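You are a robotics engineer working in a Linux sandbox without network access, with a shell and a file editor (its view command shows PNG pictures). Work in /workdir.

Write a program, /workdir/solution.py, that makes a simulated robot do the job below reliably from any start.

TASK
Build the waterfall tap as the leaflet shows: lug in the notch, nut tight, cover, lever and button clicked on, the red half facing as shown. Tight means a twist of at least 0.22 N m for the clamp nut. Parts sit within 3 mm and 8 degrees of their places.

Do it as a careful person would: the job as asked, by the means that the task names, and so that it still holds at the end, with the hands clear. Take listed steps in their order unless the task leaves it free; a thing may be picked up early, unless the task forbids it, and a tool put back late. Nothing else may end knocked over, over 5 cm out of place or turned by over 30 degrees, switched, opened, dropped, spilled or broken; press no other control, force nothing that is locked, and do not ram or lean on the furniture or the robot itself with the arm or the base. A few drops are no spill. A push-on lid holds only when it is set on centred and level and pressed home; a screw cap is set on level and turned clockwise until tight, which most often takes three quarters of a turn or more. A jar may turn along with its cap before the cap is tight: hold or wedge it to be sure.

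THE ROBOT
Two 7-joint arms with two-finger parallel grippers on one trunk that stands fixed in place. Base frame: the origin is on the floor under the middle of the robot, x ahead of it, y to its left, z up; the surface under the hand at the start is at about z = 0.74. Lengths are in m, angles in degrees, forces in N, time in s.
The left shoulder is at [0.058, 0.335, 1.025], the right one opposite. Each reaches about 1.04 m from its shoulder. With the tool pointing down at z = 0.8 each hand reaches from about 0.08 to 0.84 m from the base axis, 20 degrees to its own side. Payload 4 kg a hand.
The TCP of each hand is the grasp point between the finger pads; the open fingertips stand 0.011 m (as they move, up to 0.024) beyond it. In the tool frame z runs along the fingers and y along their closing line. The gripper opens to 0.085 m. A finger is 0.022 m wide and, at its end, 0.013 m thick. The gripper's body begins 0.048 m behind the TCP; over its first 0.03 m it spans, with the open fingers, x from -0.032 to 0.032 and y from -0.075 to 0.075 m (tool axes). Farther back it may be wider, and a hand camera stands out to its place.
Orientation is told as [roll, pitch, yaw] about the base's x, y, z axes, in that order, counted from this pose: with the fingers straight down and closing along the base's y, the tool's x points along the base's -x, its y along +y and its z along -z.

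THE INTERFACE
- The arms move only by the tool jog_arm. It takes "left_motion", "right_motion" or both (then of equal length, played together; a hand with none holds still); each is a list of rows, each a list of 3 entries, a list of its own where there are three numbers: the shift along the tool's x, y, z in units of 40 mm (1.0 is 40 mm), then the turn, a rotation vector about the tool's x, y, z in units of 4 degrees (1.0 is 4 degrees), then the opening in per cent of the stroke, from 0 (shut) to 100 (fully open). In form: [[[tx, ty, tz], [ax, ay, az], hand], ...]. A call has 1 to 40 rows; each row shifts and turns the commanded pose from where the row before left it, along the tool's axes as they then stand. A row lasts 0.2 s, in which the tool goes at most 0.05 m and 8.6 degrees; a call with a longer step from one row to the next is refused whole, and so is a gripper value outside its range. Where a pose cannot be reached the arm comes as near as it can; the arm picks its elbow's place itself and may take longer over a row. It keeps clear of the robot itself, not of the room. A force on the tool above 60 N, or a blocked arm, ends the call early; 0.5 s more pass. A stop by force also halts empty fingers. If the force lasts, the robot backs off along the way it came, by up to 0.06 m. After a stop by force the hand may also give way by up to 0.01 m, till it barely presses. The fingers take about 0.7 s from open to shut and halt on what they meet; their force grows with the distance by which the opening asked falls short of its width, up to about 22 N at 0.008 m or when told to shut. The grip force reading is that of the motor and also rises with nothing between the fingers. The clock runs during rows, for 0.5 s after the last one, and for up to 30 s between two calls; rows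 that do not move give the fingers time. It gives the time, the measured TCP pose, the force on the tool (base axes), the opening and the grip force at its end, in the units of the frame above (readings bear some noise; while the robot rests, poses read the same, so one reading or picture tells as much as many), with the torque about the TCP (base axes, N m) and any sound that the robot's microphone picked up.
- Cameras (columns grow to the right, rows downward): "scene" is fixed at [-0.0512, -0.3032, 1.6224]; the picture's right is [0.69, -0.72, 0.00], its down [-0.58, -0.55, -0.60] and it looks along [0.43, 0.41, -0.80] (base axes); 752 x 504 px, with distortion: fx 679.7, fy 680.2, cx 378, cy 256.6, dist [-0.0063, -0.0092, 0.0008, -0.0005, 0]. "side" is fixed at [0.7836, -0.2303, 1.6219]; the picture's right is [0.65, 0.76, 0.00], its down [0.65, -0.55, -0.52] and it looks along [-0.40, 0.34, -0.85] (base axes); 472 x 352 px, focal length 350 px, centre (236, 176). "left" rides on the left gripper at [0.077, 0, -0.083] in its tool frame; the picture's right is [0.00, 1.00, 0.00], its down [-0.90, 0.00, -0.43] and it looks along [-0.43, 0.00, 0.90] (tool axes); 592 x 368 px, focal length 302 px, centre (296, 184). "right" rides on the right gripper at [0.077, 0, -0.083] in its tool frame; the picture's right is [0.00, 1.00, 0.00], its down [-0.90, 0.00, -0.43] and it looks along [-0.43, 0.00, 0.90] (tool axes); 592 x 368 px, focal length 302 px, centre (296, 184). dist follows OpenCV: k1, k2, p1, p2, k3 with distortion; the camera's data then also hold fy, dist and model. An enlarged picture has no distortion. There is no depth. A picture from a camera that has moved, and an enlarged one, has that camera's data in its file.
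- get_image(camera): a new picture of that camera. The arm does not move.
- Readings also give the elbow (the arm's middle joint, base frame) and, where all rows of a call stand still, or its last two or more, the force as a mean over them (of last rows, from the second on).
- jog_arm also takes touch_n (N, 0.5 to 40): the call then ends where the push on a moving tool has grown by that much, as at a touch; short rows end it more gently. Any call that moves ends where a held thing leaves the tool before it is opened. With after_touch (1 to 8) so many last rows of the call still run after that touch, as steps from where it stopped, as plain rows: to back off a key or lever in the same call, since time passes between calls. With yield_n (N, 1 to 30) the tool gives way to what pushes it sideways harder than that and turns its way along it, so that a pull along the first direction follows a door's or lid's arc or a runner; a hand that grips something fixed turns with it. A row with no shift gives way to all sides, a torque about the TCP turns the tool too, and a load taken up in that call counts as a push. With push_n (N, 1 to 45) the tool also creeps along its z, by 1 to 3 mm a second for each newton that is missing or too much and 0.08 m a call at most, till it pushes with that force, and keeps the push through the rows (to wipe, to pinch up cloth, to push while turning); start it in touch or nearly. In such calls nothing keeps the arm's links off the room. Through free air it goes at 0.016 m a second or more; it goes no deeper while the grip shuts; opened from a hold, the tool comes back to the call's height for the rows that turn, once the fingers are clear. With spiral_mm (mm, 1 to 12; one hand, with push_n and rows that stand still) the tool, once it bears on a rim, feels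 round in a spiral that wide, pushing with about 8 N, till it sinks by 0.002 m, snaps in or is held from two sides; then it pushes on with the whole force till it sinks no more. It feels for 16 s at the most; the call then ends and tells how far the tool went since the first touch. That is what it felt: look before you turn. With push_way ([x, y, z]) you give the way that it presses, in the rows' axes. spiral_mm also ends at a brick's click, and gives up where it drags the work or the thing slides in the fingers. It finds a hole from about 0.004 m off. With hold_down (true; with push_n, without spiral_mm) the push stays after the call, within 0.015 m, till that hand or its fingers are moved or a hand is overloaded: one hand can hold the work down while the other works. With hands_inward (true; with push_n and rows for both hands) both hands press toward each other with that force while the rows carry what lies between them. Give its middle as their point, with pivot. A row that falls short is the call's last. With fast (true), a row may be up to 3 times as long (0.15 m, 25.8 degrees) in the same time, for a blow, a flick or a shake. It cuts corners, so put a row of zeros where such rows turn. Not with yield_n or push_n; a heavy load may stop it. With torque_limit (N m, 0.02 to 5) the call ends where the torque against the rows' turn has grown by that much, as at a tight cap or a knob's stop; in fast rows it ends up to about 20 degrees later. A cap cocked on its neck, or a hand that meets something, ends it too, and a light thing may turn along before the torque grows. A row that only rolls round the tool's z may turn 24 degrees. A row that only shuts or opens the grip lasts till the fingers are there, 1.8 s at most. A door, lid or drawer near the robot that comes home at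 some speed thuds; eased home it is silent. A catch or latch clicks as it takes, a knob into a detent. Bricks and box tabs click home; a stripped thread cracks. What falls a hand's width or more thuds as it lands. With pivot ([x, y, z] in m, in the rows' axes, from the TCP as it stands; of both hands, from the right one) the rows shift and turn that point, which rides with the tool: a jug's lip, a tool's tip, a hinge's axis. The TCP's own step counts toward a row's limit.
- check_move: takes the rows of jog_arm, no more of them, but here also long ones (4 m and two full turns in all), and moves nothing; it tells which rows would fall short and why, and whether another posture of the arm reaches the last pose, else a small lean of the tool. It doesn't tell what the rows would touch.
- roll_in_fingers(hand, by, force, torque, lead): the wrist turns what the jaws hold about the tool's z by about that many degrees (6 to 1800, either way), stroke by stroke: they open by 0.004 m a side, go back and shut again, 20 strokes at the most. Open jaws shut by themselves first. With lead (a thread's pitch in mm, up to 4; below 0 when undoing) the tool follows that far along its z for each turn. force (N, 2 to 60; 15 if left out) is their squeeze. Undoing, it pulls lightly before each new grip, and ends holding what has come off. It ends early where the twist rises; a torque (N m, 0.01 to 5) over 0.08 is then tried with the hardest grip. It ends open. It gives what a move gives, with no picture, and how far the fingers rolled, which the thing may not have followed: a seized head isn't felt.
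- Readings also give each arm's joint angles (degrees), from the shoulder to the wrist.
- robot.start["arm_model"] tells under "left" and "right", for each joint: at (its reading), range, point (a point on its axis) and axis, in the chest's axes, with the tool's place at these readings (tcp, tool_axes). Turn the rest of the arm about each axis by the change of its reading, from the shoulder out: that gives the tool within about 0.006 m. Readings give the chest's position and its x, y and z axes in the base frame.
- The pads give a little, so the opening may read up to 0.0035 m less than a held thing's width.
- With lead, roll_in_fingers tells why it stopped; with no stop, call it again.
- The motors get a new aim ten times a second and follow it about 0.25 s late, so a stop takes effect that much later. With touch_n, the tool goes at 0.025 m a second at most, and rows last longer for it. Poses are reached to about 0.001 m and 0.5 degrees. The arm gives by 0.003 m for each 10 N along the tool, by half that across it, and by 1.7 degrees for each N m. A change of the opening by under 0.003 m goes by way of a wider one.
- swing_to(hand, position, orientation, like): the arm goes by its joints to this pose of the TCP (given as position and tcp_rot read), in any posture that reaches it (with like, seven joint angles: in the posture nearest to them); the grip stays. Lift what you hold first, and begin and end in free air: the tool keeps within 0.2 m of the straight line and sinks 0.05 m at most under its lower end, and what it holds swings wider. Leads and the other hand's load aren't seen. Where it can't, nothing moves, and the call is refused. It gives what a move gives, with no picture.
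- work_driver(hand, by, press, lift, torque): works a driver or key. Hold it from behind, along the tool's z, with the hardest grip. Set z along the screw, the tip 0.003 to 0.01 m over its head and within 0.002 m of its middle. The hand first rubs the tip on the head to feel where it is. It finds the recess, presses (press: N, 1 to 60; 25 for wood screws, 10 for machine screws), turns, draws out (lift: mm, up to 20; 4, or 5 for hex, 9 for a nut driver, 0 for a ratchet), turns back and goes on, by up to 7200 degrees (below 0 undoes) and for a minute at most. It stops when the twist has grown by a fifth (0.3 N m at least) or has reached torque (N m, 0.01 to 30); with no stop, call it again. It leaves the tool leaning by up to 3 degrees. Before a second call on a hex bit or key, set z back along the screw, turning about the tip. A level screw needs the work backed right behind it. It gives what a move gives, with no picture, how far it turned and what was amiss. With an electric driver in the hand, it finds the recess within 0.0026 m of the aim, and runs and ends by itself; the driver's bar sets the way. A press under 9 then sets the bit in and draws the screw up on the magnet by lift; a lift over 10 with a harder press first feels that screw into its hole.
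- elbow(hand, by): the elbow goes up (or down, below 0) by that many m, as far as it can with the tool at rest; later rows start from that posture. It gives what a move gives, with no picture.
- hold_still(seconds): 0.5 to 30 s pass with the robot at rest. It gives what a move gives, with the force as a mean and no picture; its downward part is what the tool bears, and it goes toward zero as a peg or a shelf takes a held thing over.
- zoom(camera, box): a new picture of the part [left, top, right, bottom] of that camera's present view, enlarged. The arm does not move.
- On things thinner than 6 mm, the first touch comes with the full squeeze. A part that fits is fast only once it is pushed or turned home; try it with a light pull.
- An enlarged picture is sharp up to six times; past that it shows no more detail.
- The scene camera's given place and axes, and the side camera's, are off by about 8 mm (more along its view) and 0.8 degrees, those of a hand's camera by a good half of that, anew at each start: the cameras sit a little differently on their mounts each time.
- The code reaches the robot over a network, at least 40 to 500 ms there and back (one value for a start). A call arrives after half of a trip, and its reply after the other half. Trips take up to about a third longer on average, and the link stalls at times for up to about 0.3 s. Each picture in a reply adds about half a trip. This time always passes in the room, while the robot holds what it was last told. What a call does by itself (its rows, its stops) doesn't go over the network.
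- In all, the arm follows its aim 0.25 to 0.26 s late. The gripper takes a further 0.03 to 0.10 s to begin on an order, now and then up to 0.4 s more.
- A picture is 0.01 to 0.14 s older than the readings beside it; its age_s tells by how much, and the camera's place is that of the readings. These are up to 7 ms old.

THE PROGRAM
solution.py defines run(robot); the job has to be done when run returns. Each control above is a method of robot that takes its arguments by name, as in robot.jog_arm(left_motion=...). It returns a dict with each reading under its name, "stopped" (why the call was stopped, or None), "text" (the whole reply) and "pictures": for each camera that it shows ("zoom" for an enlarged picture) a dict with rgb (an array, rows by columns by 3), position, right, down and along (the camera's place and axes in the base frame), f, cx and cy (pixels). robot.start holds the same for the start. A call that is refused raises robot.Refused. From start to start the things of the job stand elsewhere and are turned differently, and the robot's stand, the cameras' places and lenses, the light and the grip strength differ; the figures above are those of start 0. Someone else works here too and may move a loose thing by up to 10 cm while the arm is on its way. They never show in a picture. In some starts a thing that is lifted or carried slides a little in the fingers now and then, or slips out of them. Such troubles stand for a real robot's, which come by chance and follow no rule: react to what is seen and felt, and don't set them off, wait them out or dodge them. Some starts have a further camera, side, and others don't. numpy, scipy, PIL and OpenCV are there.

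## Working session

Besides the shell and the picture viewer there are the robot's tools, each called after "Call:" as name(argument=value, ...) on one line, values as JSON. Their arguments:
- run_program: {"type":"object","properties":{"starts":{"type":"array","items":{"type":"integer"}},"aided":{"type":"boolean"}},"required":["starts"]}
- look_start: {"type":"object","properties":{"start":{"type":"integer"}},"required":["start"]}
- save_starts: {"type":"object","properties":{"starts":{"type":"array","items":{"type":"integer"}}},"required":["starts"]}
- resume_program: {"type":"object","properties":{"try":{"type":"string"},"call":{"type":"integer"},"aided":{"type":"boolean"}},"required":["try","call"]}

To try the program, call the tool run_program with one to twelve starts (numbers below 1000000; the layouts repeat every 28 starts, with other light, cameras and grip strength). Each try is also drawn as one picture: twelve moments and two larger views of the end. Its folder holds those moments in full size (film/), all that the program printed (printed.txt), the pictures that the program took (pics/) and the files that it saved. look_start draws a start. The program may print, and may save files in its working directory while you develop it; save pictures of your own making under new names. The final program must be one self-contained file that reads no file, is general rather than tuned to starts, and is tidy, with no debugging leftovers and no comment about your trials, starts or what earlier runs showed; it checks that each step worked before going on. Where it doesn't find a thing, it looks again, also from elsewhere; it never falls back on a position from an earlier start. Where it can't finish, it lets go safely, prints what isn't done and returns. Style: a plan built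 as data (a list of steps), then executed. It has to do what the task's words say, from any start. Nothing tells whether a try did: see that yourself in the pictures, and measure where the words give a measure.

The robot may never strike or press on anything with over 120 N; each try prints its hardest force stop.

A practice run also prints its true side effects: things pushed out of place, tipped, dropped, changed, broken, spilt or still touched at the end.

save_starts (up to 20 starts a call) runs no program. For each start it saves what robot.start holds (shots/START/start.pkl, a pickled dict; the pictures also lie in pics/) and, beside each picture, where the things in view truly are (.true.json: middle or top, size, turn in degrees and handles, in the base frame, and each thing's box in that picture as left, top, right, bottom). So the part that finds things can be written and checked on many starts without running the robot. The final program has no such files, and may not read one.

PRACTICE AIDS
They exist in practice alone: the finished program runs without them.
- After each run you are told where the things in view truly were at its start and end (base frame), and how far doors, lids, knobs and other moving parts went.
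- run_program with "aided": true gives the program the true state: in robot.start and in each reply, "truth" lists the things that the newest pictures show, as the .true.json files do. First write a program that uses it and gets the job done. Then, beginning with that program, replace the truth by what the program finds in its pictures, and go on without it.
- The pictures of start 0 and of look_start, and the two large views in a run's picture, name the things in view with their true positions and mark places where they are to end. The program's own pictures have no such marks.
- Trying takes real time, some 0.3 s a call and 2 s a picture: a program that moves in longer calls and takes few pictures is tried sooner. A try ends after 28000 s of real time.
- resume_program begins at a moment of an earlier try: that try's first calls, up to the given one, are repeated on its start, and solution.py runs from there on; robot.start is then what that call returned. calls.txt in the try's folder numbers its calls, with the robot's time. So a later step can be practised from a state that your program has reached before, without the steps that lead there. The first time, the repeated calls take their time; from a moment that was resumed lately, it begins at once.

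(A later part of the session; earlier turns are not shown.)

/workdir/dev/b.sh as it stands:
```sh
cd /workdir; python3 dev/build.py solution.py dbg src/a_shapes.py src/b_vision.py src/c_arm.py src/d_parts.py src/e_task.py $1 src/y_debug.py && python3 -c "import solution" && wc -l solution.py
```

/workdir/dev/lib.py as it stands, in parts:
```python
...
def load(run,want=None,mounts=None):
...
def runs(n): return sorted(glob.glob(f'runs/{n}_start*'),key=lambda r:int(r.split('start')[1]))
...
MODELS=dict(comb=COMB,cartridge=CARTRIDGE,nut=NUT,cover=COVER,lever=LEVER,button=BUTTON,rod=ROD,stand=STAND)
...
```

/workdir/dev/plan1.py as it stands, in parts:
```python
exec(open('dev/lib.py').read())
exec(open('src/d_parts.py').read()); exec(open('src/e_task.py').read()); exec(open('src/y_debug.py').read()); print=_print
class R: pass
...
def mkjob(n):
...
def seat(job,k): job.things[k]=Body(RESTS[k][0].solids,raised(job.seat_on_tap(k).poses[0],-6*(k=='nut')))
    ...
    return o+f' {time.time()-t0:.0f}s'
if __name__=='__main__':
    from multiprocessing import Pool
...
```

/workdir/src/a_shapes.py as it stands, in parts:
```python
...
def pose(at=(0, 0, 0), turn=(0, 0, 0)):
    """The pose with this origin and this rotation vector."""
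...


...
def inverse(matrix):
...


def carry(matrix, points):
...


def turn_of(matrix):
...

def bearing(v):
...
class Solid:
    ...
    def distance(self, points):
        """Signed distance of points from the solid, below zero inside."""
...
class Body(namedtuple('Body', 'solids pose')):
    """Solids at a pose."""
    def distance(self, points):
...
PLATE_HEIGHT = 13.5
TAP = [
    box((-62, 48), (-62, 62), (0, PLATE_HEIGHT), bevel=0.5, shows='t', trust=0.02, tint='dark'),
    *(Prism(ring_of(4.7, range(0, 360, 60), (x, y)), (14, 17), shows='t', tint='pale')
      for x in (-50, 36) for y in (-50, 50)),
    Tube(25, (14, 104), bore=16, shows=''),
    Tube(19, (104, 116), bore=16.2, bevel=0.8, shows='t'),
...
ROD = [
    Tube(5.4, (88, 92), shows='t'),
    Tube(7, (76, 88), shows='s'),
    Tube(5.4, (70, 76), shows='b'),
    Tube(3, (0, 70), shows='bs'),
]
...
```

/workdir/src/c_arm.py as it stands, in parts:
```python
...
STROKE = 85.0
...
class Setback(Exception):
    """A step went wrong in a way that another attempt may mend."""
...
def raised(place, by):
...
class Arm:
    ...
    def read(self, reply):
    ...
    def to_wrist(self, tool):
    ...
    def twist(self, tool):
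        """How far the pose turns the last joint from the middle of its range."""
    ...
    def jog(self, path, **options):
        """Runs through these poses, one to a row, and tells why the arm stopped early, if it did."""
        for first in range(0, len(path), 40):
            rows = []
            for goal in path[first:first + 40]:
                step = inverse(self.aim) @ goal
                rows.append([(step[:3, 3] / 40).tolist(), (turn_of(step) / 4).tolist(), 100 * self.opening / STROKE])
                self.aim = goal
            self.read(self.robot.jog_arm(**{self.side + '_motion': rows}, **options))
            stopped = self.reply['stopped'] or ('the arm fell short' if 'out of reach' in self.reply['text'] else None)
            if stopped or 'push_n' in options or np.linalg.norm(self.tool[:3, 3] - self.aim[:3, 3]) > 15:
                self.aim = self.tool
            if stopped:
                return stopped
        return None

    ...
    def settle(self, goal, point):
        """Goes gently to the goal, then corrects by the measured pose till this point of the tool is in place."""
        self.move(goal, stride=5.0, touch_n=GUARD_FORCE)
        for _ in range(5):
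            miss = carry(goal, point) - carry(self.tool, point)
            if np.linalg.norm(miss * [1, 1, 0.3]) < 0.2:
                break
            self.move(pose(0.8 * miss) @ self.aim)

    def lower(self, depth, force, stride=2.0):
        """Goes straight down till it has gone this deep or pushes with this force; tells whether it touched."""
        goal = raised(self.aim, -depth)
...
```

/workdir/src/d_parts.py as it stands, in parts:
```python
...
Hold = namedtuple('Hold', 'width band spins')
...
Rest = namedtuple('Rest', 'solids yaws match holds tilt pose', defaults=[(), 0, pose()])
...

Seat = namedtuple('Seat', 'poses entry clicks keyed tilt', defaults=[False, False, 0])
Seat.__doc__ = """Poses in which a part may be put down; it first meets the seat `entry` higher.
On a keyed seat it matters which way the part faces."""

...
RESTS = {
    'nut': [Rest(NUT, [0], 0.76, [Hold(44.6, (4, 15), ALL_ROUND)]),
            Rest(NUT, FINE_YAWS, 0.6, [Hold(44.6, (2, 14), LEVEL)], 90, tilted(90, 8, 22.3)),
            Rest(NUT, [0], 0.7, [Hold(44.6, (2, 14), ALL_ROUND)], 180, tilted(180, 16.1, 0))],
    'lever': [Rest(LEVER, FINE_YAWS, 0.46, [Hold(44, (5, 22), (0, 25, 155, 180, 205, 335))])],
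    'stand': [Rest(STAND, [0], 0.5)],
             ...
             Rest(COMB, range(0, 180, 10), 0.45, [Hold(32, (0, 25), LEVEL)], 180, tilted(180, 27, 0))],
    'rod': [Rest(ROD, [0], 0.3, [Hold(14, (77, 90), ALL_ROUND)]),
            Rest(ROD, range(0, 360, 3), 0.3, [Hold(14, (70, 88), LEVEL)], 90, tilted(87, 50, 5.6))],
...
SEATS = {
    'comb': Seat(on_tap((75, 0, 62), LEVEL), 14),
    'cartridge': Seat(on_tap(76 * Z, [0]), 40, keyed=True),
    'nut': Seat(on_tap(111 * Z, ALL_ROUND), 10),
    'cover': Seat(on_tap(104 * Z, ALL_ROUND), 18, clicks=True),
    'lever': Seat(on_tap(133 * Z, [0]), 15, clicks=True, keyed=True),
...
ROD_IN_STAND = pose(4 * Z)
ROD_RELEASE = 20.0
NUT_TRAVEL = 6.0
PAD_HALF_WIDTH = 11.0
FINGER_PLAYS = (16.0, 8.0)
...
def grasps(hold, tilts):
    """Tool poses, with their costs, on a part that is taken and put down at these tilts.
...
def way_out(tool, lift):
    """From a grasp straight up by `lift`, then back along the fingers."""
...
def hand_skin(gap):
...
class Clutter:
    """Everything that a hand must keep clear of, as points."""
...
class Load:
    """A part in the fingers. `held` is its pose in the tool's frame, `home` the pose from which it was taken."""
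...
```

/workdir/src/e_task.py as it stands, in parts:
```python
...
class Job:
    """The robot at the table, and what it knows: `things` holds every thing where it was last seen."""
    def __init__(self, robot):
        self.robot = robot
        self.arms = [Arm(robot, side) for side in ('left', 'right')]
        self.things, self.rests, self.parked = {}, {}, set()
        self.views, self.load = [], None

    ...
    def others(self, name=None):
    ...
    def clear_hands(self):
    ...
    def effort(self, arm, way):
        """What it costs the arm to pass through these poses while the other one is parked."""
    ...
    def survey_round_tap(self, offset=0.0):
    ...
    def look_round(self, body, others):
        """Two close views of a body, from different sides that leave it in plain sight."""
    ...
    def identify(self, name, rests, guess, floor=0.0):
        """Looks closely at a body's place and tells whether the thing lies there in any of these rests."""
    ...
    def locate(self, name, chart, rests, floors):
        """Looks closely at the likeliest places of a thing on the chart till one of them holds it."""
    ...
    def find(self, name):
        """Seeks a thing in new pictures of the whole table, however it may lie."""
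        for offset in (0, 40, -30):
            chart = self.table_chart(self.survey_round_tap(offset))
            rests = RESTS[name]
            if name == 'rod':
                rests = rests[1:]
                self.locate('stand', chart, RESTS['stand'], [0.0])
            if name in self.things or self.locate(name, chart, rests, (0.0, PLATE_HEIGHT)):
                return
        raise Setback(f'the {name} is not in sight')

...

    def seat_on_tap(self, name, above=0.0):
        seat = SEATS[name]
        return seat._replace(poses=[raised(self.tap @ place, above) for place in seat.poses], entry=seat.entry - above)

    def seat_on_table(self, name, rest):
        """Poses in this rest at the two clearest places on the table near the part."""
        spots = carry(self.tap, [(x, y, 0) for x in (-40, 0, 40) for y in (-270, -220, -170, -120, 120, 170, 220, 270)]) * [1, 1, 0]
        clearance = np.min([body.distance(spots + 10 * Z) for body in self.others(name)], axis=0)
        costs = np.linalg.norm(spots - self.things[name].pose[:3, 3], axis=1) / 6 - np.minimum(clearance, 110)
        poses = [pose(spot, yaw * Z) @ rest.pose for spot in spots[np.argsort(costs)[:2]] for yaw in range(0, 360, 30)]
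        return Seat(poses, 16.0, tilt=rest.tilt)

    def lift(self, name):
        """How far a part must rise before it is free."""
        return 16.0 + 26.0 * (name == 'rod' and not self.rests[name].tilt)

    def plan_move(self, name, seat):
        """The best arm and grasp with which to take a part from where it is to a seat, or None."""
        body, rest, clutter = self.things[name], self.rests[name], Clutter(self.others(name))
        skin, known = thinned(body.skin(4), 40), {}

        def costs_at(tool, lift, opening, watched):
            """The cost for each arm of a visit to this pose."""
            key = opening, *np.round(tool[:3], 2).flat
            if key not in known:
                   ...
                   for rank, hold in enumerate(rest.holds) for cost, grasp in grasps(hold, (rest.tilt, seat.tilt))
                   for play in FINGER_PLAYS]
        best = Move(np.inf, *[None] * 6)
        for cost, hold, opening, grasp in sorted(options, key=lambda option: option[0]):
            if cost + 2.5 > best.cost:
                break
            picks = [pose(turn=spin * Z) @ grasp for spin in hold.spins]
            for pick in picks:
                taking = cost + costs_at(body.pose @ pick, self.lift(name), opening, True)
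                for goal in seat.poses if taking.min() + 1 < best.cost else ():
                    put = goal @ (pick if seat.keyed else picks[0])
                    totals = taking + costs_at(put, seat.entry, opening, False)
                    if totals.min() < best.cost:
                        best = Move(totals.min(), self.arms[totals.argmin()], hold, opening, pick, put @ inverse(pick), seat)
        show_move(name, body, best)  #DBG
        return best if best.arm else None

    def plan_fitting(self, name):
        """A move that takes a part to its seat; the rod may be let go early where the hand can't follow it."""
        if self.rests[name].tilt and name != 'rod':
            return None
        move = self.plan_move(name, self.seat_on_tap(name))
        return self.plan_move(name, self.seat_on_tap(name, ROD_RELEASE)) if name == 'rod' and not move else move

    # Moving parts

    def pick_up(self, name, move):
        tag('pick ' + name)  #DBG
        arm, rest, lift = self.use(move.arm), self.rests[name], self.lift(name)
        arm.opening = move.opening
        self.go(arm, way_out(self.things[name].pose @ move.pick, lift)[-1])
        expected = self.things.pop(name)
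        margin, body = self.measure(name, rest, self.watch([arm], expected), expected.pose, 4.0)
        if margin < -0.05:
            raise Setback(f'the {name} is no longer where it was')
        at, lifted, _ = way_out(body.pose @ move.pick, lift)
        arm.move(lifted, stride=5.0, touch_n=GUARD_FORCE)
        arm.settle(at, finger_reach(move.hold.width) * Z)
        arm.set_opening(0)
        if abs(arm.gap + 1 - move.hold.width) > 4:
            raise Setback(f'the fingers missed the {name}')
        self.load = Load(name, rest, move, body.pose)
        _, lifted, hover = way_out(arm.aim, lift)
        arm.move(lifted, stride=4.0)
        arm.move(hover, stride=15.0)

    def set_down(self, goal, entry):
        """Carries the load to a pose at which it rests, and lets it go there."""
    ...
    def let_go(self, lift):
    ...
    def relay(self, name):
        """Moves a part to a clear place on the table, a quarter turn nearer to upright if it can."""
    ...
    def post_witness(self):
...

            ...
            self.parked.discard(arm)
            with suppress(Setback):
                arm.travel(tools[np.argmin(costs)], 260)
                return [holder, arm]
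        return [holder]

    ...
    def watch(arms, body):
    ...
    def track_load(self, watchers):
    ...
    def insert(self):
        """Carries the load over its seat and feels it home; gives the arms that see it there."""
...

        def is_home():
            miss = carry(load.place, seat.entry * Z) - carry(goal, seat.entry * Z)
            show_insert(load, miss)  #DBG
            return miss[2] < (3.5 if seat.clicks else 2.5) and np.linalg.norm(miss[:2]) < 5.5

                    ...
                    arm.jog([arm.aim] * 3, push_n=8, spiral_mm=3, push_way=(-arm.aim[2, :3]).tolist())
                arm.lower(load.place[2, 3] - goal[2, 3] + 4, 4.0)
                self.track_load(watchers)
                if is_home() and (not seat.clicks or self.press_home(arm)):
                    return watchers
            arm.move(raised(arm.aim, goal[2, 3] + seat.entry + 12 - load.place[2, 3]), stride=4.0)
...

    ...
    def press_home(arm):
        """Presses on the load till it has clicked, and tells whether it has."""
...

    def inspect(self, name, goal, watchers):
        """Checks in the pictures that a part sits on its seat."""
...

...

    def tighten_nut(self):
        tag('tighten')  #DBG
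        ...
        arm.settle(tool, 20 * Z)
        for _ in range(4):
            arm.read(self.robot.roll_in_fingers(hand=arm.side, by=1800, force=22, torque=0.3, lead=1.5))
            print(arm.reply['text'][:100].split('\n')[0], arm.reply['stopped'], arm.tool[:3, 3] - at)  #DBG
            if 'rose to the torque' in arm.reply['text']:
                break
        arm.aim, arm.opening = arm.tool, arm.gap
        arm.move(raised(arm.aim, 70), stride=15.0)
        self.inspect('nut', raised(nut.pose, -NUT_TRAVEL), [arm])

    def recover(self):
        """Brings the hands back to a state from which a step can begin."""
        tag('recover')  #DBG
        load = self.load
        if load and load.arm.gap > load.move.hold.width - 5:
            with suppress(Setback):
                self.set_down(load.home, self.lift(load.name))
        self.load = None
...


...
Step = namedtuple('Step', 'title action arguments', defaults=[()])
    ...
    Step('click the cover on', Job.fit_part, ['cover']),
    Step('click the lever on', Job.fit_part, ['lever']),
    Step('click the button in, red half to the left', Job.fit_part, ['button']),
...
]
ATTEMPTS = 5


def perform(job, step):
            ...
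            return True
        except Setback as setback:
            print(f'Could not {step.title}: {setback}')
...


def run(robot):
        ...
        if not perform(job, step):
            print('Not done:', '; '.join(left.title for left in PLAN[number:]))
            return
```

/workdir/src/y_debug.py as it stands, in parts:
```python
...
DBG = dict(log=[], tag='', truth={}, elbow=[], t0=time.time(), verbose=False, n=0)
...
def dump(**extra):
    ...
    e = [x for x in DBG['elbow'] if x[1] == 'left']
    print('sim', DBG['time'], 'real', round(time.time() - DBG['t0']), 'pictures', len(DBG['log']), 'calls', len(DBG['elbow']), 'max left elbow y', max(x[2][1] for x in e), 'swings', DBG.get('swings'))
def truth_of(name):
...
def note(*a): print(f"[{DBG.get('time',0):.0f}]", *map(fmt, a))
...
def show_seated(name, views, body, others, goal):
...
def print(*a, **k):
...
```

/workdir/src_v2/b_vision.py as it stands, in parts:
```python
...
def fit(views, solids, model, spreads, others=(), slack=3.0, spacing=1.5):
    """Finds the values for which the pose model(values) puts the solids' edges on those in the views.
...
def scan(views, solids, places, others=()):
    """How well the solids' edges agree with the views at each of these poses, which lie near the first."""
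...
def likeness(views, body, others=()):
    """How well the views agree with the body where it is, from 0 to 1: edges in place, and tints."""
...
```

```bash
cd /workdir; export OMP_NUM_THREADS=1 OPENBLAS_NUM_THREADS=1; cat > dev/d16.py <<'E'
src=open('dev/plan1.py').read().split("if __name__")[0]; exec(src)
job=mkjob(16)
for k in list(SEATS)[:-1]: seat(job,k)
name='rod'; body=job.things[name]; clutter=Clutter(job.others(name)); hold=RESTS['rod'][0].holds[0]
PITCHES=(8,12,16,20,24,28,32)
a=job.arms[0]
for rel in (20,28):
  for hold in (Hold(14,(77,90),0),Hold(14,(81,90),0)):
    place=raised(job.seat_on_tap('rod').poses[0],rel); out=[]
    for cost,g in grasps(hold,(0,0)):
        p=round(bearing([-g[2,2],g[0,2]]))
        for sp in range(0,360,5):
            tool=place@pose(turn=sp*Z)@g; way=way_out(tool,39-rel)
            if job.effort(a,way)<np.inf:
                sk=carry(tool,hand_skin(22)); 
                d=[(b.distance(sk).min(),k,b.distance(sk).argmin()) for k,b in job.things.items() if k in('lever','cover','button','tap','leaflet')]
                m=min(d); out.append((round(m[0],1),m[1],hand_skin(22)[m[2]].round(),p,sp,g[:3,3].round(1),round(np.linalg.norm(a.to_wrist(way[1]))),round(a.twist(tool))))
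    print(rel,hold.band)
    for o in sorted(out,key=lambda o:-o[0])[:5]: print('  ',o)
E
python3 dev/d16.py
```

```text
20 (77, 90)
   (np.float64(1.8), 'lever', array([ 20., -14., -28.]), 16, 180, array([ -1.2,   0. , 103.5]), 710, -131)
   (np.float64(1.8), 'lever', array([-20., -10., -28.]), -16, 0, array([  1.2,   0. , 103.5]), 710, 49)
   (np.float64(0.9), 'lever', array([ 14., -13., -23.]), 16, 175, array([ -1.2,   0. , 103.5]), 706, -136)
   (np.float64(0.9), 'lever', array([ 14.,  13., -23.]), 16, 185, array([ -1.2,   0. , 103.5]), 715, -125)
   (np.float64(0.9), 'lever', array([-14., -13., -23.]), -16, 5, array([  1.2,   0. , 103.5]), 715, 55)
20 (81, 90)
   (np.float64(3.6), 'lever', array([ 14.,  13., -19.]), 16, 180, array([ -1.2,   0. , 107.5]), 711, -131)
   (np.float64(3.6), 'lever', array([-14., -13., -19.]), -16, 0, array([  1.2,   0. , 107.5]), 711, 49)
   (np.float64(2.2), 'lever', array([ 20., -14., -28.]), 24, 180, array([  1.1,   0. , 107.8]), 678, -129)
   (np.float64(2.2), 'lever', array([-20., -10., -28.]), -24, 0, array([ -1.1,   0. , 107.8]), 678, 51)
   (np.float64(1.8), 'lever', array([ 14., -13., -19.]), 16, 175, array([ -1.2,   0. , 107.5]), 707, -136)
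28 (77, 90)
   (np.float64(6.2), 'lever', array([ 20., -14., -28.]), 24, 180, array([  4.1,   0. , 103.8]), 680, -129)
   (np.float64(6.2), 'lever', array([-20., -10., -28.]), -24, 0, array([ -4.1,   0. , 103.8]), 680, 51)
   (np.float64(5.1), 'lever', array([ 14., -13., -19.]), 24, 175, array([  4.1,   0. , 103.8]), 674, -135)
   (np.float64(5.1), 'lever', array([ 14.,  13., -19.]), 24, 185, array([  4.1,   0. , 103.8]), 687, -123)
   (np.float64(5.1), 'lever', array([-14., -13., -19.]), -24, 5, array([ -4.1,   0. , 103.8]), 687, 57)
28 (81, 90)
   (np.float64(5.4), 'lever', array([ 14.,  13., -12.]), 16, 180, array([ -1.2,   0. , 107.5]), 711, -131)
   (np.float64(5.4), 'lever', array([-14., -13., -12.]), -16, 0, array([  1.2,   0. , 107.5]), 711, 49)
   (np.float64(5.4), 'lever', array([ 14.,  13., -15.]), 24, 180, array([  1.1,   0. , 107.8]), 678, -129)
   (np.float64(5.4), 'lever', array([-14., -13., -15.]), -24, 0, array([ -1.1,   0. , 107.8]), 678, 51)
   (np.float64(3.8), 'lever', array([ 14., -13., -15.]), 24, 175, array([  1.1,   0. , 107.8]), 672, -135)
```

```bash
cd /workdir; export OMP_NUM_THREADS=1 OPENBLAS_NUM_THREADS=1; cat > dev/seat1.py <<'E'
exec(open('dev/lib.py').read())
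exec(open('src/d_parts.py').read())
ORDER=list(SEATS)
def see(name,views,goal,others):
    rest,seat=RESTS[name][0],SEATS[name]
    places=[raised(goal,by) for by in np.r_[0:seat.entry+3:0.5,-0.5:-3:-0.5]]
    start=places[scan(views,rest.solids,places,others).argmax()]
    spreads=(0.5,0.5,1,*[3 if name=='rod' else 0.3]*2,3 if seat.keyed else 0.01)
    b=Body(rest.solids,fit(views,rest.solids,lambda v:start@pose(v[:3],v[3:]),spreads,others,1.5,1.0))
    return likeness(views,b,others),b.pose[2,3]-goal[2,3],likeness(views,Body(rest.solids,goal),others)
def one(r):
    D,V,M=load(r,lambda t:t.startswith('seated')); out=[]
    G={}
    for v in V:
        v.mount=v.logged_mount; G.setdefault((v.tag,round(D['log'][v.index]['time']/8)),[]).append(v)
    for (tag,_),views in G.items():
        name=tag.split()[1]; l=D['log'][views[0].index]
        if 'prior' not in l: continue
        others=[Body(TAP,l['things']['tap'])]+[Body(MODELS[k],P) for k,P in l['things'].items() if k in MODELS and k!=name]
        out.append((name,'there',len(views),*see(name,views,l['prior'],others)))
        for nxt in ORDER[ORDER.index(name)+1:][:1]+(['comb'] if 0 else []):
            goal=l['things']['tap']@SEATS[nxt].poses[0]
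            out.append((nxt,'empty',len(views),*see(nxt,views,goal,others+[Body(MODELS[name],l['prior'])])))
    return out
if __name__=='__main__':
    from multiprocessing import Pool
    R=sum(Pool(2).map(one,runs('026')+['runs/025_start14'],1),[])
    for k in ORDER:
        for s in ('there','empty'):
            print(k,s,' '.join(f'{x[3]:.2f}/{x[4]:.1f}' for x in sorted([x for x in R if x[0]==k and x[1]==s],key=lambda x:x[3])))
E
python3 dev/seat1.py
```

```text
comb there 0.66/1.4 0.72/-1.3 0.73/-0.6 0.73/0.5 0.77/0.4 0.77/0.5 0.78/-0.6 0.78/-1.2 0.79/-1.7 0.81/-0.8 0.83/-1.3
comb empty 
cartridge there 0.60/-0.9 0.68/-0.6 0.72/0.6 0.72/-0.2 0.73/0.1 0.73/-1.0 0.74/-0.3 0.75/0.1 0.75/0.5 0.78/0.0 0.79/-0.5
cartridge empty 0.04/17.6 0.04/20.0 0.21/-2.9 0.21/-2.7 0.25/-2.5 0.27/-2.1 0.27/-3.0 0.29/-2.6 0.36/-2.6 0.37/-3.1 0.46/-2.9
nut there 0.82/0.3 0.84/-0.4 0.84/-2.1 0.84/-0.7 0.85/-0.1 0.86/-0.2 0.87/0.1 0.87/-0.0 0.89/-0.3 0.89/-0.8 0.90/-0.7 0.90/-0.5 0.91/-0.6 0.91/-0.1 0.91/-0.6 0.91/-0.6 0.92/-0.5 0.92/-0.3 0.92/-0.1 0.93/-0.2 0.93/0.2 0.93/0.1
nut empty 0.43/-3.6 0.44/-3.4 0.45/-3.4 0.45/-4.5 0.45/-3.0 0.45/-1.9 0.46/-3.5 0.47/-3.3 0.49/-4.6 0.50/-3.6 0.52/-5.3
cover there 0.59/3.0 0.60/2.3 0.64/1.6 0.64/2.8 0.65/3.1 0.68/0.9 0.71/3.7 0.72/1.6 0.74/0.9 0.75/1.4 0.75/3.0
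cover empty 0.33/-1.4 0.33/-0.3 0.33/1.1 0.34/2.8 0.34/0.5 0.35/-0.5 0.37/-0.3 0.37/3.5 0.37/0.8 0.37/0.4 0.37/-0.0 0.37/1.3 0.37/1.3 0.37/0.1 0.38/0.2 0.40/0.0 0.40/0.9 0.40/2.0 0.40/-0.6 0.40/-0.5 0.41/0.5 0.42/-3.4
lever there 0.51/1.7 0.52/-1.2 0.55/-0.3 0.59/-0.3 0.60/-0.4 0.67/0.0 0.67/0.5 0.68/-0.3 0.69/0.1 0.69/-0.3 0.69/0.5
lever empty 0.02/17.6 0.08/-2.8 0.08/-2.4 0.10/-0.4 0.10/-2.6 0.11/-2.5 0.12/-1.6 0.15/-3.2 0.16/-2.8 0.16/-2.0 0.16/-2.5
button there 0.80/0.6 0.81/0.2 0.83/1.9 0.83/0.2 0.85/-0.3 0.86/-0.2 0.87/0.0 0.87/0.7 0.88/0.4 0.88/-1.6
button empty 0.08/1.5 0.09/1.1 0.11/2.1 0.11/2.0 0.12/1.6 0.13/0.7 0.13/1.1 0.13/0.2 0.15/1.4 0.16/1.3 0.16/0.7
rod there 0.54/-2.3 0.63/0.2 0.69/-0.7 0.70/0.4 0.72/-0.5 0.73/1.5 0.73/-0.1 0.74/-1.8 0.77/2.2
rod empty 0.00/0.0 0.00/0.0 0.00/0.0 0.01/23.5 0.02/15.0 0.03/26.0 0.09/38.0 0.10/5.6 0.28/-2.3 0.32/-2.4
```

```bash
cd /workdir; cp -r src src_v3; python3 - <<'E'
def edit(p,*pairs):
    s=open(p).read()
    for a,b in pairs:
        assert s.count(a)==1,(p,a,s.count(a))
        s=s.replace(a,b)
    open(p,'w').write(s)
open('dev/ed.py','w').write('''def edit(p,*pairs):
    s=open(p).read()
    for a,b in pairs:
        assert s.count(a)==1,(p,a,s.count(a))
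        s=s.replace(a,b)
    open(p,'w').write(s)
def between(p,a,b):
    s=open(p).read(); i=s.index(a); return s[i:s.index(b,i)]
''')
exec(open('dev/ed.py').read())
edit('src/d_parts.py',
("""Seat = namedtuple('Seat', 'poses entry clicks keyed tilt', defaults=[False, False, 0])
Seat.__doc__ = \"\"\"Poses in which a part may be put down; it first meets the seat `entry` higher.
On a keyed seat it matters which way the part faces.\"\"\"""",
"""Seat = namedtuple('Seat', 'poses entry clicks keyed tilt short', defaults=[False, False, 0, 0.0])
Seat.__doc__ = \"\"\"Poses in which a part may be let go, `short` of the bottom; it first meets the seat `entry` higher.
On a keyed seat it matters which way the part faces.\"\"\""""),
("ROD_RELEASE = 20.0","ROD_RELEASES = (0.0, 20.0, 28.0)"),
("'rod': [Rest(ROD, [0], 0.3,","'rod': [Rest(ROD, [0], 0.45,"),
)
P='src/e_task.py'
edit(P,
("""        self.things, self.rests, self.parked = {}, {}, set()
""","""        self.things, self.rests = {}, {}
        self.parked, self.handled, self.clicked, self.fitted = set(), set(), set(), set()
"""),
(between(P,"    def seat_on_tap","    def seat_on_table"),"""    def seat_on_tap(self, name, short=0.0):
        seat = SEATS[name]
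        return seat._replace(poses=[raised(self.tap @ place, short) for place in seat.poses], entry=seat.entry - short, short=short)

    def seated(self, name, sunk=0.0):
        return Body(RESTS[name][0].solids, raised(self.tap @ SEATS[name].poses[0], -sunk))

"""),
(between(P,"    def lift(","    def plan_move"),"""    def lift(self, name, place):
        \"\"\"How far a part must rise from this place before it is free.\"\"\"
        sunk = place[2, 2] > 0.9 and (name == 'rod' or place[2, 3] > 2 * PLATE_HEIGHT)
        return SEATS[name].entry + 4.0 if sunk else 16.0

"""),
("self.lift(name), opening, True)","self.lift(name, body.pose), opening, True)"),
("self.rests[name], self.lift(name)\n","self.rests[name], self.lift(name, self.things[name].pose)\n"),
("self.set_down(load.home, self.lift(load.name))","self.set_down(load.home, self.lift(load.name, load.home))"),
(between(P,"        move = self.plan_move(name, self.seat_on_tap(name))","    # Moving parts"),"""        moves = (self.plan_move(name, self.seat_on_tap(name, short)) for short in (ROD_RELEASES if name == 'rod' else [0.0]))
        return next(filter(None, moves), None)

"""),
("""        self.load = Load(name, rest, move, body.pose)
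""","""        self.load = Load(name, rest, move, body.pose)
        self.handled.add(name)
"""),
("""            if name in self.things or self.locate(name, chart, rests, (0.0, PLATE_HEIGHT)):
                return
""","""            if name not in self.things and not self.locate(name, chart, rests, (0.0, PLATE_HEIGHT)) and name in self.handled:
                self.check_seat(name)
            if name in self.things:
                return
"""),
("""                arm.lower(load.place[2, 3] - goal[2, 3] + 4, 4.0)
                self.track_load(watchers)
                if is_home() and (not seat.clicks or self.press_home(arm)):
""","""                arm.lower(load.place[2, 3] - goal[2, 3] + (0 if seat.short else 4), 4.0)
                if seat.clicks and arm.clicked or is_home() and (not seat.clicks or self.press_home(arm)):
"""),
("""        def is_home():
""","""        def is_home():
            self.track_load(watchers)
"""),
(between(P,"    def inspect(","    def tighten_nut"),"""    def inspect(self, name, home, views):
        \"\"\"Seeks a part on or over its seat in these views, and notes it as fitted if it is home.\"\"\"
        rest, seat, others = RESTS[name][0], SEATS[name], self.others(name)
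        places = [raised(home.pose, by) for by in np.r_[0:seat.entry + 3:0.5, -0.5:-3:-0.5]]
        start = places[scan(views, rest.solids, places, others).argmax()]
        spreads = (0.5, 0.5, 1, *[3 if name == 'rod' else 0.3] * 2, 3 if seat.keyed else 0.01)
        body = Body(rest.solids, fit(views, rest.solids, lambda v: start @ pose(v[:3], v[3:]), spreads, others, 1.5, 1.0))
        show_seated(name, views, body, others, home.pose)  #DBG
        if likeness(views, body, others) > rest.match:
            if name in self.clicked if seat.clicks else body.pose[2, 3] < home.pose[2, 3] + 3:
                self.fitted.add(name)
            self.things[name], self.rests[name] = home if name in self.fitted else body, rest

    def check_seat(self, name, watchers=(), sunk=0.0):
        \"\"\"Tells whether a part is home, as these arms see it or else from two other sides.\"\"\"
        tag('seated ' + name)  #DBG
        home = self.seated(name, sunk)
        self.fitted.discard(name)
        if watchers:
            self.inspect(name, home, self.watch(watchers, home))
        if name not in self.fitted:
            self.inspect(name, home, self.look_round(home, self.others(name)))
        return name in self.fitted

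    def make_room(self, name, later):
        \"\"\"Moves a later part aside if no hand could take it once this one is fitted.\"\"\"
        if later not in self.things:
            self.find(later)
        now, self.things = self.things, {**self.things, name: self.seated(name)}
        barred, self.things = not self.plan_fitting(later), now
        if barred:
            self.relay(later)

    def fit_part(self, name):
        if name not in self.things:
            self.find(name)
        for _ in range(RELAYS):
            if name in self.fitted:
                return
            move = self.plan_fitting(name)
            if not move:
                self.relay(name)
                continue
            self.pick_up(name, move)
            watchers = self.insert()
            if move.arm.clicked:
                self.clicked.add(name)
            self.let_go(move.seat.entry)
            if not self.check_seat(name, watchers):
                raise Setback(f'the {name} is not on its seat')
        if name not in self.fitted:
            raise Setback(f'no grasp takes the {name} to its seat')

"""),
(between(P,"        for _ in range(4):\n            arm.read(self.robot.roll","    def recover"),"""        for _ in range(4):
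            arm.read(self.robot.roll_in_fingers(hand=arm.side, by=1800, force=22, torque=NUT_TORQUE, lead=1.5))
            print(arm.reply['text'][:100].split('\\n')[0], arm.reply['stopped'], arm.tool[:3, 3] - at)  #DBG
            tight = 'rose to the torque' in arm.reply['text']
            if tight:
                break
        arm.aim, arm.opening = arm.tool, arm.gap
        arm.move(raised(arm.aim, 70), stride=15.0)
        if not self.check_seat('nut', [arm], NUT_TRAVEL) or not tight:
            raise Setback('the nut is not tight')

"""),
("ATTEMPTS = 5\n","ATTEMPTS = 5\nRELAYS = 5\n"),
("""    Step('click the lever on',""","""    Step('keep the button within reach', Job.make_room, ['lever', 'button']),
    Step('click the lever on',"""),
("""            print('Not done:', '; '.join(left.title for left in PLAN[number:]))
""","""            with suppress(Setback):
                job.clear_hands()
            print('Not done:', '; '.join(left.title for left in PLAN[number:]))
"""),
)
edit('src/d_parts.py',("NUT_TRAVEL = 6.0\n","NUT_TRAVEL, NUT_TORQUE = 6.0, 0.3\n"))
edit('src/c_arm.py',
("""            rows = []
            for goal in path[first:first + 40]:
                step = inverse(self.aim) @ goal
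                rows.append([(step[:3, 3] / 40).tolist(), (turn_of(step) / 4).tolist(), 100 * self.opening / STROKE])
                self.aim = goal
            self.read(self.robot.jog_arm(**{self.side + '_motion': rows}, **options))
""","""            goals = path[first:first + 40]
            steps = [inverse(before) @ goal for before, goal in zip([self.aim, *goals], goals)]
            rows = [[(step[:3, 3] / 40).tolist(), (turn_of(step) / 4).tolist(), 100 * self.opening / STROKE] for step in steps]
            self.read(self.robot.jog_arm(**{self.side + '_motion': rows}, **options))
            self.aim = goals[-1]
"""),
("""                break
            self.move(pose(0.8 * miss) @ self.aim)
""","""                break
            self.move(pose(0.8 * miss) @ self.aim)
        DBG.setdefault('turns', []).append(np.linalg.norm(turn_of(inverse(goal) @ self.tool)))  #DBG
"""))
edit(P,("        except Setback as setback:","        except (Setback, job.robot.Refused) as setback:"))
edit('src/y_debug.py',("'swings', DBG.get('swings'))","'swings', DBG.get('swings'), 'turn', np.round(max(DBG.get('turns', [0])), 1))"))
E
cat > dev/h_tip.py <<'E'


def tip_over(job, name, index):
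    if name not in job.things: return
    rest = RESTS[name][index]
    move = job.plan_move(name, job.seat_on_table(name, rest))
    if not move: return print('Could not plan tip', name, index)
    job.pick_up(name, move); job.set_down(move.goal, move.seat.entry)
    tag(f'tipped {name} {index}')
    note('TIPPED', name, index, move.goal)
    found = job.identify(name, RESTS[name][name == 'rod':], Body(rest.solids, move.goal))
    note('   truth', DBG['truth'].get(name))
    if not found or job.rests[name] is not rest:
        job.things[name], job.rests[name] = Body(rest.solids, move.goal), rest
def shots(job): job.survey_round_tap()
PLAN = PLAN[:4] + [Step('tip ' + n, tip_over, [n, 1]) for n in ('comb', 'cartridge', 'nut', 'cover', 'button', 'rod')] + [Step('shots', shots)] \
    + [Step('tip ' + n, tip_over, [n, 2]) for n in ('comb', 'nut', 'cover', 'button')] + [Step('shots', shots)]
E
sh dev/b.sh dev/h_tip.py
```

```text
1609 solution.py
```

Call:
run_program(starts=[2,9,25], aided=true)

```text
start 2: the program ran to its end; ended at 623 s after 229 calls; force stops 0; side effects: none; picture: runs/027_start2/film.png
truly, at the start (base frame, m): flow comb middle [0.523, 0.096, 0.753], turned 20.0 degrees; tap cartridge middle [0.639, -0.076, 0.775], turned 74.0 degrees; pop-up rod middle [0.425, 0.127, 0.79], turned -95.0 degrees; clamp nut middle [0.664, 0.221, 0.748], turned -82.0 degrees; dome cover middle [0.447, -0.066, 0.753], turned -172.0 degrees; mixer lever middle [0.54, -0.064, 0.752], turned -152.0 degrees; red and blue index button middle [0.38, -0.039, 0.747], turned -78.0 degrees; rod stand middle [0.425, 0.128, 0.756], turned -95.0 degrees
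truly, at the end (base frame, m): flow comb middle [0.523, 0.096, 0.753], turned 20.0 degrees; tap cartridge middle [0.538, -0.258, 0.754], turned -30.0 degrees; pop-up rod middle [0.425, 0.126, 0.79], turned -95.0 degrees; clamp nut middle [0.664, 0.22, 0.748], turned -82.0 degrees; dome cover middle [0.459, -0.153, 0.766], turned 0.0 degrees; mixer lever middle [0.54, -0.064, 0.752], turned -152.0 degrees; red and blue index button middle [0.38, -0.039, 0.747], turned -78.0 degrees; rod stand middle [0.425, 0.128, 0.756], turned -95.0 degrees
Could not plan tip comb 1
Could not tip nut: stopped in row 23 (left hand): the arm was blocked (upper arm on something outside); the commanded pose is now the measured one
Could not plan tip button 1
Could not tip rod: stopped in row 23 (left hand): the arm was blocked; the commanded pose is now the measured one
Could not plan tip comb 2
Could not plan tip cover 2
Could not plan tip button 2
sim 622.4 real 618 pictures 48 calls 183 max left elbow y 0.5749 swings 10 turn 0.4

start 9: the program ran to its end; ended at 576 s after 232 calls; force stops 0; side effects: none; picture: runs/027_start9/film.png
truly, at the start (base frame, m): flow comb middle [0.501, 0.126, 0.753], turned 78.0 degrees; tap cartridge middle [0.403, -0.014, 0.775], turned -180.0 degrees; pop-up rod middle [0.589, 0.133, 0.79], turned -64.0 degrees; clamp nut middle [0.363, 0.058, 0.748], turned -143.0 degrees; dome cover middle [0.428, -0.202, 0.753], turned 146.0 degrees; mixer lever middle [0.603, 0.022, 0.752], turned -147.0 degrees; red and blue index button middle [0.514, 0.036, 0.747], turned -40.0 degrees; rod stand middle [0.588, 0.134, 0.756], turned -64.0 degrees; leaflet middle [0.828, -0.2, 0.873], turned -72.0 degrees
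truly, at the end (base frame, m): flow comb middle [0.501, 0.126, 0.753], turned 78.0 degrees; tap cartridge middle [0.542, -0.29, 0.757], turned 0.0 degrees; pop-up rod middle [0.586, 0.134, 0.79], turned -64.0 degrees; clamp nut middle [0.508, 0.186, 0.763], turned -1.0 degrees; dome cover middle [0.465, -0.204, 0.766], turned 0.0 degrees; mixer lever middle [0.603, 0.022, 0.752], turned -147.0 degrees; red and blue index button middle [0.514, 0.036, 0.747], turned -40.0 degrees; rod stand middle [0.586, 0.134, 0.756], turned -64.0 degrees
Could not plan tip comb 1
Could not tip nut: stopped in row 9 (left hand): the arm was blocked (upper arm on something outside); the commanded pose is now the measured one
Could not plan tip button 1
Could not tip rod: stopped in row 25 (left hand): the arm was blocked; the commanded pose is now the measured one
Could not plan tip comb 2
Could not plan tip cover 2
Could not plan tip button 2
sim 575.7 real 590 pictures 48 calls 186 max left elbow y 0.4859 swings 11 turn 0.5

start 25: the program ran to its end; ended at 498 s after 203 calls; force stops 0; side effects: none; picture: runs/027_start25/film.png
truly, at the start (base frame, m): flow comb middle [0.326, 0.123, 0.753], turned 101.0 degrees; tap cartridge middle [0.346, 0.23, 0.775], turned -98.0 degrees; pop-up rod middle [0.467, 0.025, 0.79], turned -105.0 degrees; clamp nut middle [0.421, 0.12, 0.748], turned 42.0 degrees; dome cover middle [0.328, 0.015, 0.753], turned -46.0 degrees; mixer lever middle [0.487, -0.339, 0.752], turned 67.0 degrees; red and blue index button middle [0.564, -0.242, 0.747], turned -53.0 degrees; leaflet middle [0.638, 0.005, 0.873], turned -93.0 degrees; rod stand middle [0.467, 0.026, 0.756], turned -105.0 degrees
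truly, at the end (base frame, m): flow comb middle [0.326, 0.123, 0.753], turned 101.0 degrees; tap cartridge middle [0.406, 0.201, 0.754], turned 180.0 degrees; pop-up rod middle [0.467, 0.025, 0.79], turned -105.0 degrees; clamp nut middle [0.42, 0.12, 0.748], turned 42.0 degrees; dome cover middle [0.329, 0.015, 0.753], turned -46.0 degrees; mixer lever middle [0.487, -0.339, 0.752], turned 67.0 degrees; red and blue index button middle [0.564, -0.242, 0.747], turned -53.0 degrees; rod stand middle [0.467, 0.026, 0.756], turned -105.0 degrees; leaflet middle [0.638, 0.005, 0.873], turned -93.0 degrees
Could not plan tip comb 1
Could not tip nut: stopped in row 23 (left hand): the arm was blocked (upper arm on something outside); the commanded pose is now the measured one
Could not tip cover: stopped in row 24 (left hand): the arm was blocked (upper arm on something outside); the commanded pose is now the measured one
Could not plan tip button 1
Could not plan tip rod 1
Could not plan tip comb 2
Could not plan tip button 2
sim 498.0 real 545 pictures 47 calls 158 max left elbow y 0.4777 swings 11 turn 0.3
```

```bash
cd /workdir; for n in 2 9 25; do echo == $n; sed -n '/plan comb/,$p' runs/027_start$n/trace.txt | grep -v "^\[.*find\|truth" | cut -c1-200; done
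```

```text
== 2
[262] plan comb None
Could not plan tip comb 1
[262] plan cartridge right cost 7.99 open 37.00 leans 32 58 tcp [-6.   6.  70.4] twists 67 77 len 645 389
[291] pick cartridge cartridge like 0.76 [637.04 -75.81   0.  ] err [-0.5 -0.2  0. ] yaw -0 tilt 0
    [333] set down cartridge r [ 521.  -289.    24.1] F[0.  0.  0.3] gap 20.9 | row 14 (right hand): touch | 
[338] TIPPED cartridge 1 [ 556.  -228.8   15. ]r[ 94.6  12.5 -58.1]
[348] tipped cartridge 1 cartridge like 0.12 [ 542.6  -244.31    0.  ] err [ 3.9 12.4  8. ] yaw -176 tilt 90
[348] tipped cartridge 1 cartridge like 0.81 [ 554.46 -227.2    15.  ] err [15.7 29.5 23. ] yaw -1 tilt 90
[348] plan nut left cost 7.84 open 60.60 leans 42 48 tcp [-5.9 -5.9 27.6] twists -93 -66 len 526 384
[367] pick nut nut like 0.91 [663.67 221.     0.  ] err [-0.3  0.   0. ] yaw 172 tilt 0
    [396] set down nut l [539.1 238.2 179.3] F[-0.6  0.2 -0.1] gap 44.1 | row 23 (left hand): the arm was blocked (upper arm on something outside) | the left upper arm leant on something, up to 32 N |
Could not tip nut: stopped in row 23 (left hand): the arm was blocked (upper arm on something outside); the commanded pose is now the measured one
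    [415] set down nut l [657.3 213.6  27.8] F[0.3 1.  0.8] gap 44.1 | row 13 (left hand): touch | stops so far: 1
[423] plan cover right cost 8.08 open 66.00 leans 42 48 tcp [-0.  -4.8 26.9] twists -110 87 len 391 411
[436] pick cover cover like 0.59 [446.28 -66.39   0.  ] err [-0.7 -0.4  0. ] yaw -98 tilt 0
    [474] set down cover r [ 463.6 -167.9   31.7] F[-0.2  0.6  0.3] gap 51.0 | row 12 (right hand): touch | stops so far: 1
[479] TIPPED cover 1 [ 463.8 -140.2   25. ]r[   0.   127.3 -127.3]
[495] tipped cover 1 cover like 0.15 [ 467.59 -155.11    0.  ] err [ 8.6 -2.1  6. ] yaw 90 tilt 90
[495] tipped cover 1 cover like 0.47 [ 458.12 -141.6    25.  ] err [-0.9 11.4 31. ] yaw -1 tilt 90
[495] tipped cover 1 cover like 0.28 [ 458.53 -150.88   24.7 ] err [-0.5  2.1 30.7] yaw -90 tilt 90
[495] plan button None
Could not plan tip button 1
[495] plan rod left cost 9.73 open 30.00 leans 33 55 tcp [ -8.8 -15.3 103.6] twists -55 -75 len 474 383
[531] pick rod rod like 0.69 [424.44 127.52   4.  ] err [-0.6  0.5  0. ] yaw -175 tilt 2
    [561] set down rod l [521.8 284.9 177.7] F[ 0.1 -0.1  0.3] gap 14.0 | row 23 (left hand): the arm was blocked | the left upper arm leant on something, up to 110 N | hardest press of base, trunk or
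Could not tip rod: stopped in row 23 (left hand): the arm was blocked; the commanded pose is now the measured one
    [584] set down rod l [417.  110.1 107.4] F[ 0.3 -0.4  0.3] gap 14.0 | row 31 (left hand): touch | hardest press of base, trunk or arm so far: 103 N | stops so far: 2
[608] plan comb None
Could not plan tip comb 2
[608] plan cover None
Could not plan tip cover 2
[608] plan button None
Could not plan tip button 2
sim 622.4 real 618 pictures 48 calls 183 max left elbow y 0.5749 swings 10 turn 0.4
== 9
[230] plan comb None
Could not plan tip comb 1
[230] plan cartridge left cost 8.26 open 37.00 leans 52 38 tcp [12.4 -7.2 67.6] twists 87 -38 len 490 631
[252] pick cartridge cartridge like 0.72 [402.91 -15.64   0.  ] err [-0.1 -0.1  0. ] yaw 0 tilt 0
    [291] set down cartridge l [ 544.8 -256.9   29.5] F[ 0.7 -0.9  1.1] gap 20.5 | row 15 (left hand): touch | 
[295] TIPPED cartridge 1 [ 544.9 -325.2   15. ]r[-80.9 -46.7 -46.7]
[314] tipped cartridge 1 cartridge like 0.07 [ 534.25 -304.51    0.  ] err [ -7.8 -16.    4. ] yaw 153 tilt 90
[314] tipped cartridge 1 cartridge like 0.74 [ 541.52 -325.22   15.  ] err [ -0.5 -36.7  19. ] yaw -180 tilt 90
[314] plan nut left cost 7.95 open 60.60 leans 42 48 tcp [ 5.9  5.9 27.6] twists 72 -91 len 473 460
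[331] pick nut nut like 0.93 [362.48  57.48   0.  ] err [-0.5 -0.5  0. ] yaw -127 tilt 0
    [370] set down nut l [506.5 206.1  30. ] F[-0.1 -0.4  0. ] gap 44.8 | row 16 (left hand): touch | the left upper arm leant on something, up to 28 N
    [374] set down nut l [504.  240.   82.2] F[0.3 0.9 0. ] gap 61.2 | row 9 (left hand): the arm was blocked (upper arm on something outside) | the left upper arm leant on something, up to 69 N | har
Could not tip nut: stopped in row 9 (left hand): the arm was blocked (upper arm on something outside); the commanded pose is now the measured one
[377] plan cover right cost 7.83 open 66.00 leans 42 48 tcp [ 1.2 -4.6 26.9] twists -77 93 len 433 426
[396] pick cover cover like 0.60 [ 428.58 -202.27    0.  ] err [ 0.6 -0.3  0. ] yaw -56 tilt 0
    [435] set down cover r [ 465.  -217.7   30.3] F[-0.7  0.2  0.2] gap 50.4 | row 13 (right hand): touch | hardest press of base, trunk or arm so far: 66 N | stops so far: 1
[439] TIPPED cover 1 [ 464.9 -190.2   25. ]r[  15.7 -119.3  119.3]
[447] tipped cover 1 cover like 0.21 [ 462.97 -202.02    0.  ] err [-2.  2. 10.] yaw 90 tilt 90
[447] tipped cover 1 cover like 0.48 [ 465.7  -190.36   25.  ] err [ 0.7 13.6 35. ] yaw -1 tilt 90
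[447] tipped cover 1 cover like 0.28 [ 464.3  -198.77   24.7 ] err [-0.7  5.2 34.7] yaw -90 tilt 90
[447] plan button None
Could not plan tip button 1
[447] plan rod left cost 10.02 open 30.00 leans 32 55 tcp [ -8.8 -15.3 103.6] twists -69 -68 len 583 362
[488] pick rod rod like 0.68 [587.98 133.32   4.  ] err [-1.   0.3  0. ] yaw 154 tilt 2
    [516] set down rod l [519.4 234.9 138. ] F[-0.2  0.3 -0.9] gap 13.6 | row 25 (left hand): the arm was blocked | the left upper arm leant on something, up to 64 N | hardest press of base, trunk or 
Could not tip rod: stopped in row 25 (left hand): the arm was blocked; the commanded pose is now the measured one
    [537] set down rod l [579.2 117.4 108.6] F[ 0.5 -0.5  0.6] gap 13.6 | row 32 (left hand): touch | hardest press of base, trunk or arm so far: 66 N | stops so far: 2
[564] plan comb None
Could not plan tip comb 2
[564] plan cover None
Could not plan tip cover 2
[564] plan button None
Could not plan tip button 2
sim 575.7 real 590 pictures 48 calls 186 max left elbow y 0.4859 swings 11 turn 0.5
== 25
[258] plan comb None
Could not plan tip comb 1
[258] plan cartridge left cost 7.52 open 37.00 leans 52 38 tcp [ 3.7 13.8 67.6] twists -39 -92 len 394 367
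[275] pick cartridge cartridge like 0.80 [347.37 230.11   0.  ] err [-0.1  0.3  0. ] yaw -3 tilt 0
    [312] set down cartridge l [415.1 232.9  29.9] F[0.5 0.3 0.3] gap 21.1 | row 14 (left hand): touch | 
[316] TIPPED cartridge 1 [415.  164.9  15. ]r[ -15.7 -119.3 -119.3]
[331] tipped cartridge 1 cartridge like 0.11 [417.17 184.85   0.  ] err [ 11.2 -14.7   4. ] yaw -107 tilt 90
[331] tipped cartridge 1 cartridge like 0.78 [407.47 165.39  15.  ] err [  1.5 -34.1  19. ] yaw -0 tilt 90
[331] plan nut left cost 7.67 open 60.60 leans 42 48 tcp [ 2.2  8.1 27.6] twists 88 -79 len 418 359
[344] pick nut nut like 0.89 [420.7  119.34   0.  ] err [-0.3 -0.7  0. ] yaw 48 tilt 0
    [369] set down nut l [417.6 115.9 181.9] F[-0.6 -0.4  0.2] gap 45.1 | row 23 (left hand): the arm was blocked (upper arm on something outside) | the left upper arm leant on something, up to 71 N |
Could not tip nut: stopped in row 23 (left hand): the arm was blocked (upper arm on something outside); the commanded pose is now the measured one
    [387] set down nut l [422.6 127.1  27.4] F[-0.2  0.1 -0.2] gap 45.1 | row 14 (left hand): touch | hardest press of base, trunk or arm so far: 70 N | stops so far: 1
[394] plan cover left cost 7.59 open 66.00 leans 42 48 tcp [ 3.4  3.4 26.9] twists 79 -78 len 453 359
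[400] pick cover cover like 0.61 [325.52  12.95   0.  ] err [-2.5 -2.   0. ] yaw 136 tilt 0
    [426] set down cover l [402.8  90.6 182.3] F[0.4 0.6 0. ] gap 50.0 | row 24 (left hand): the arm was blocked (upper arm on something outside) | the left upper arm leant on something, up to 62 N | 
Could not tip cover: stopped in row 24 (left hand): the arm was blocked (upper arm on something outside); the commanded pose is now the measured one
    [437] set down cover l [329.9  16.9  27.5] F[-0.6  0.1  0.5] gap 50.0 | row 13 (left hand): touch | hardest press of base, trunk or arm so far: 70 N | stops so far: 2
[444] plan button None
Could not plan tip button 1
[444] plan rod None
Could not plan tip rod 1
[488] plan comb None
Could not plan tip comb 2
[488] plan button None
Could not plan tip button 2
sim 498.0 real 545 pictures 47 calls 158 max left elbow y 0.4777 swings 11 turn 0.3
```

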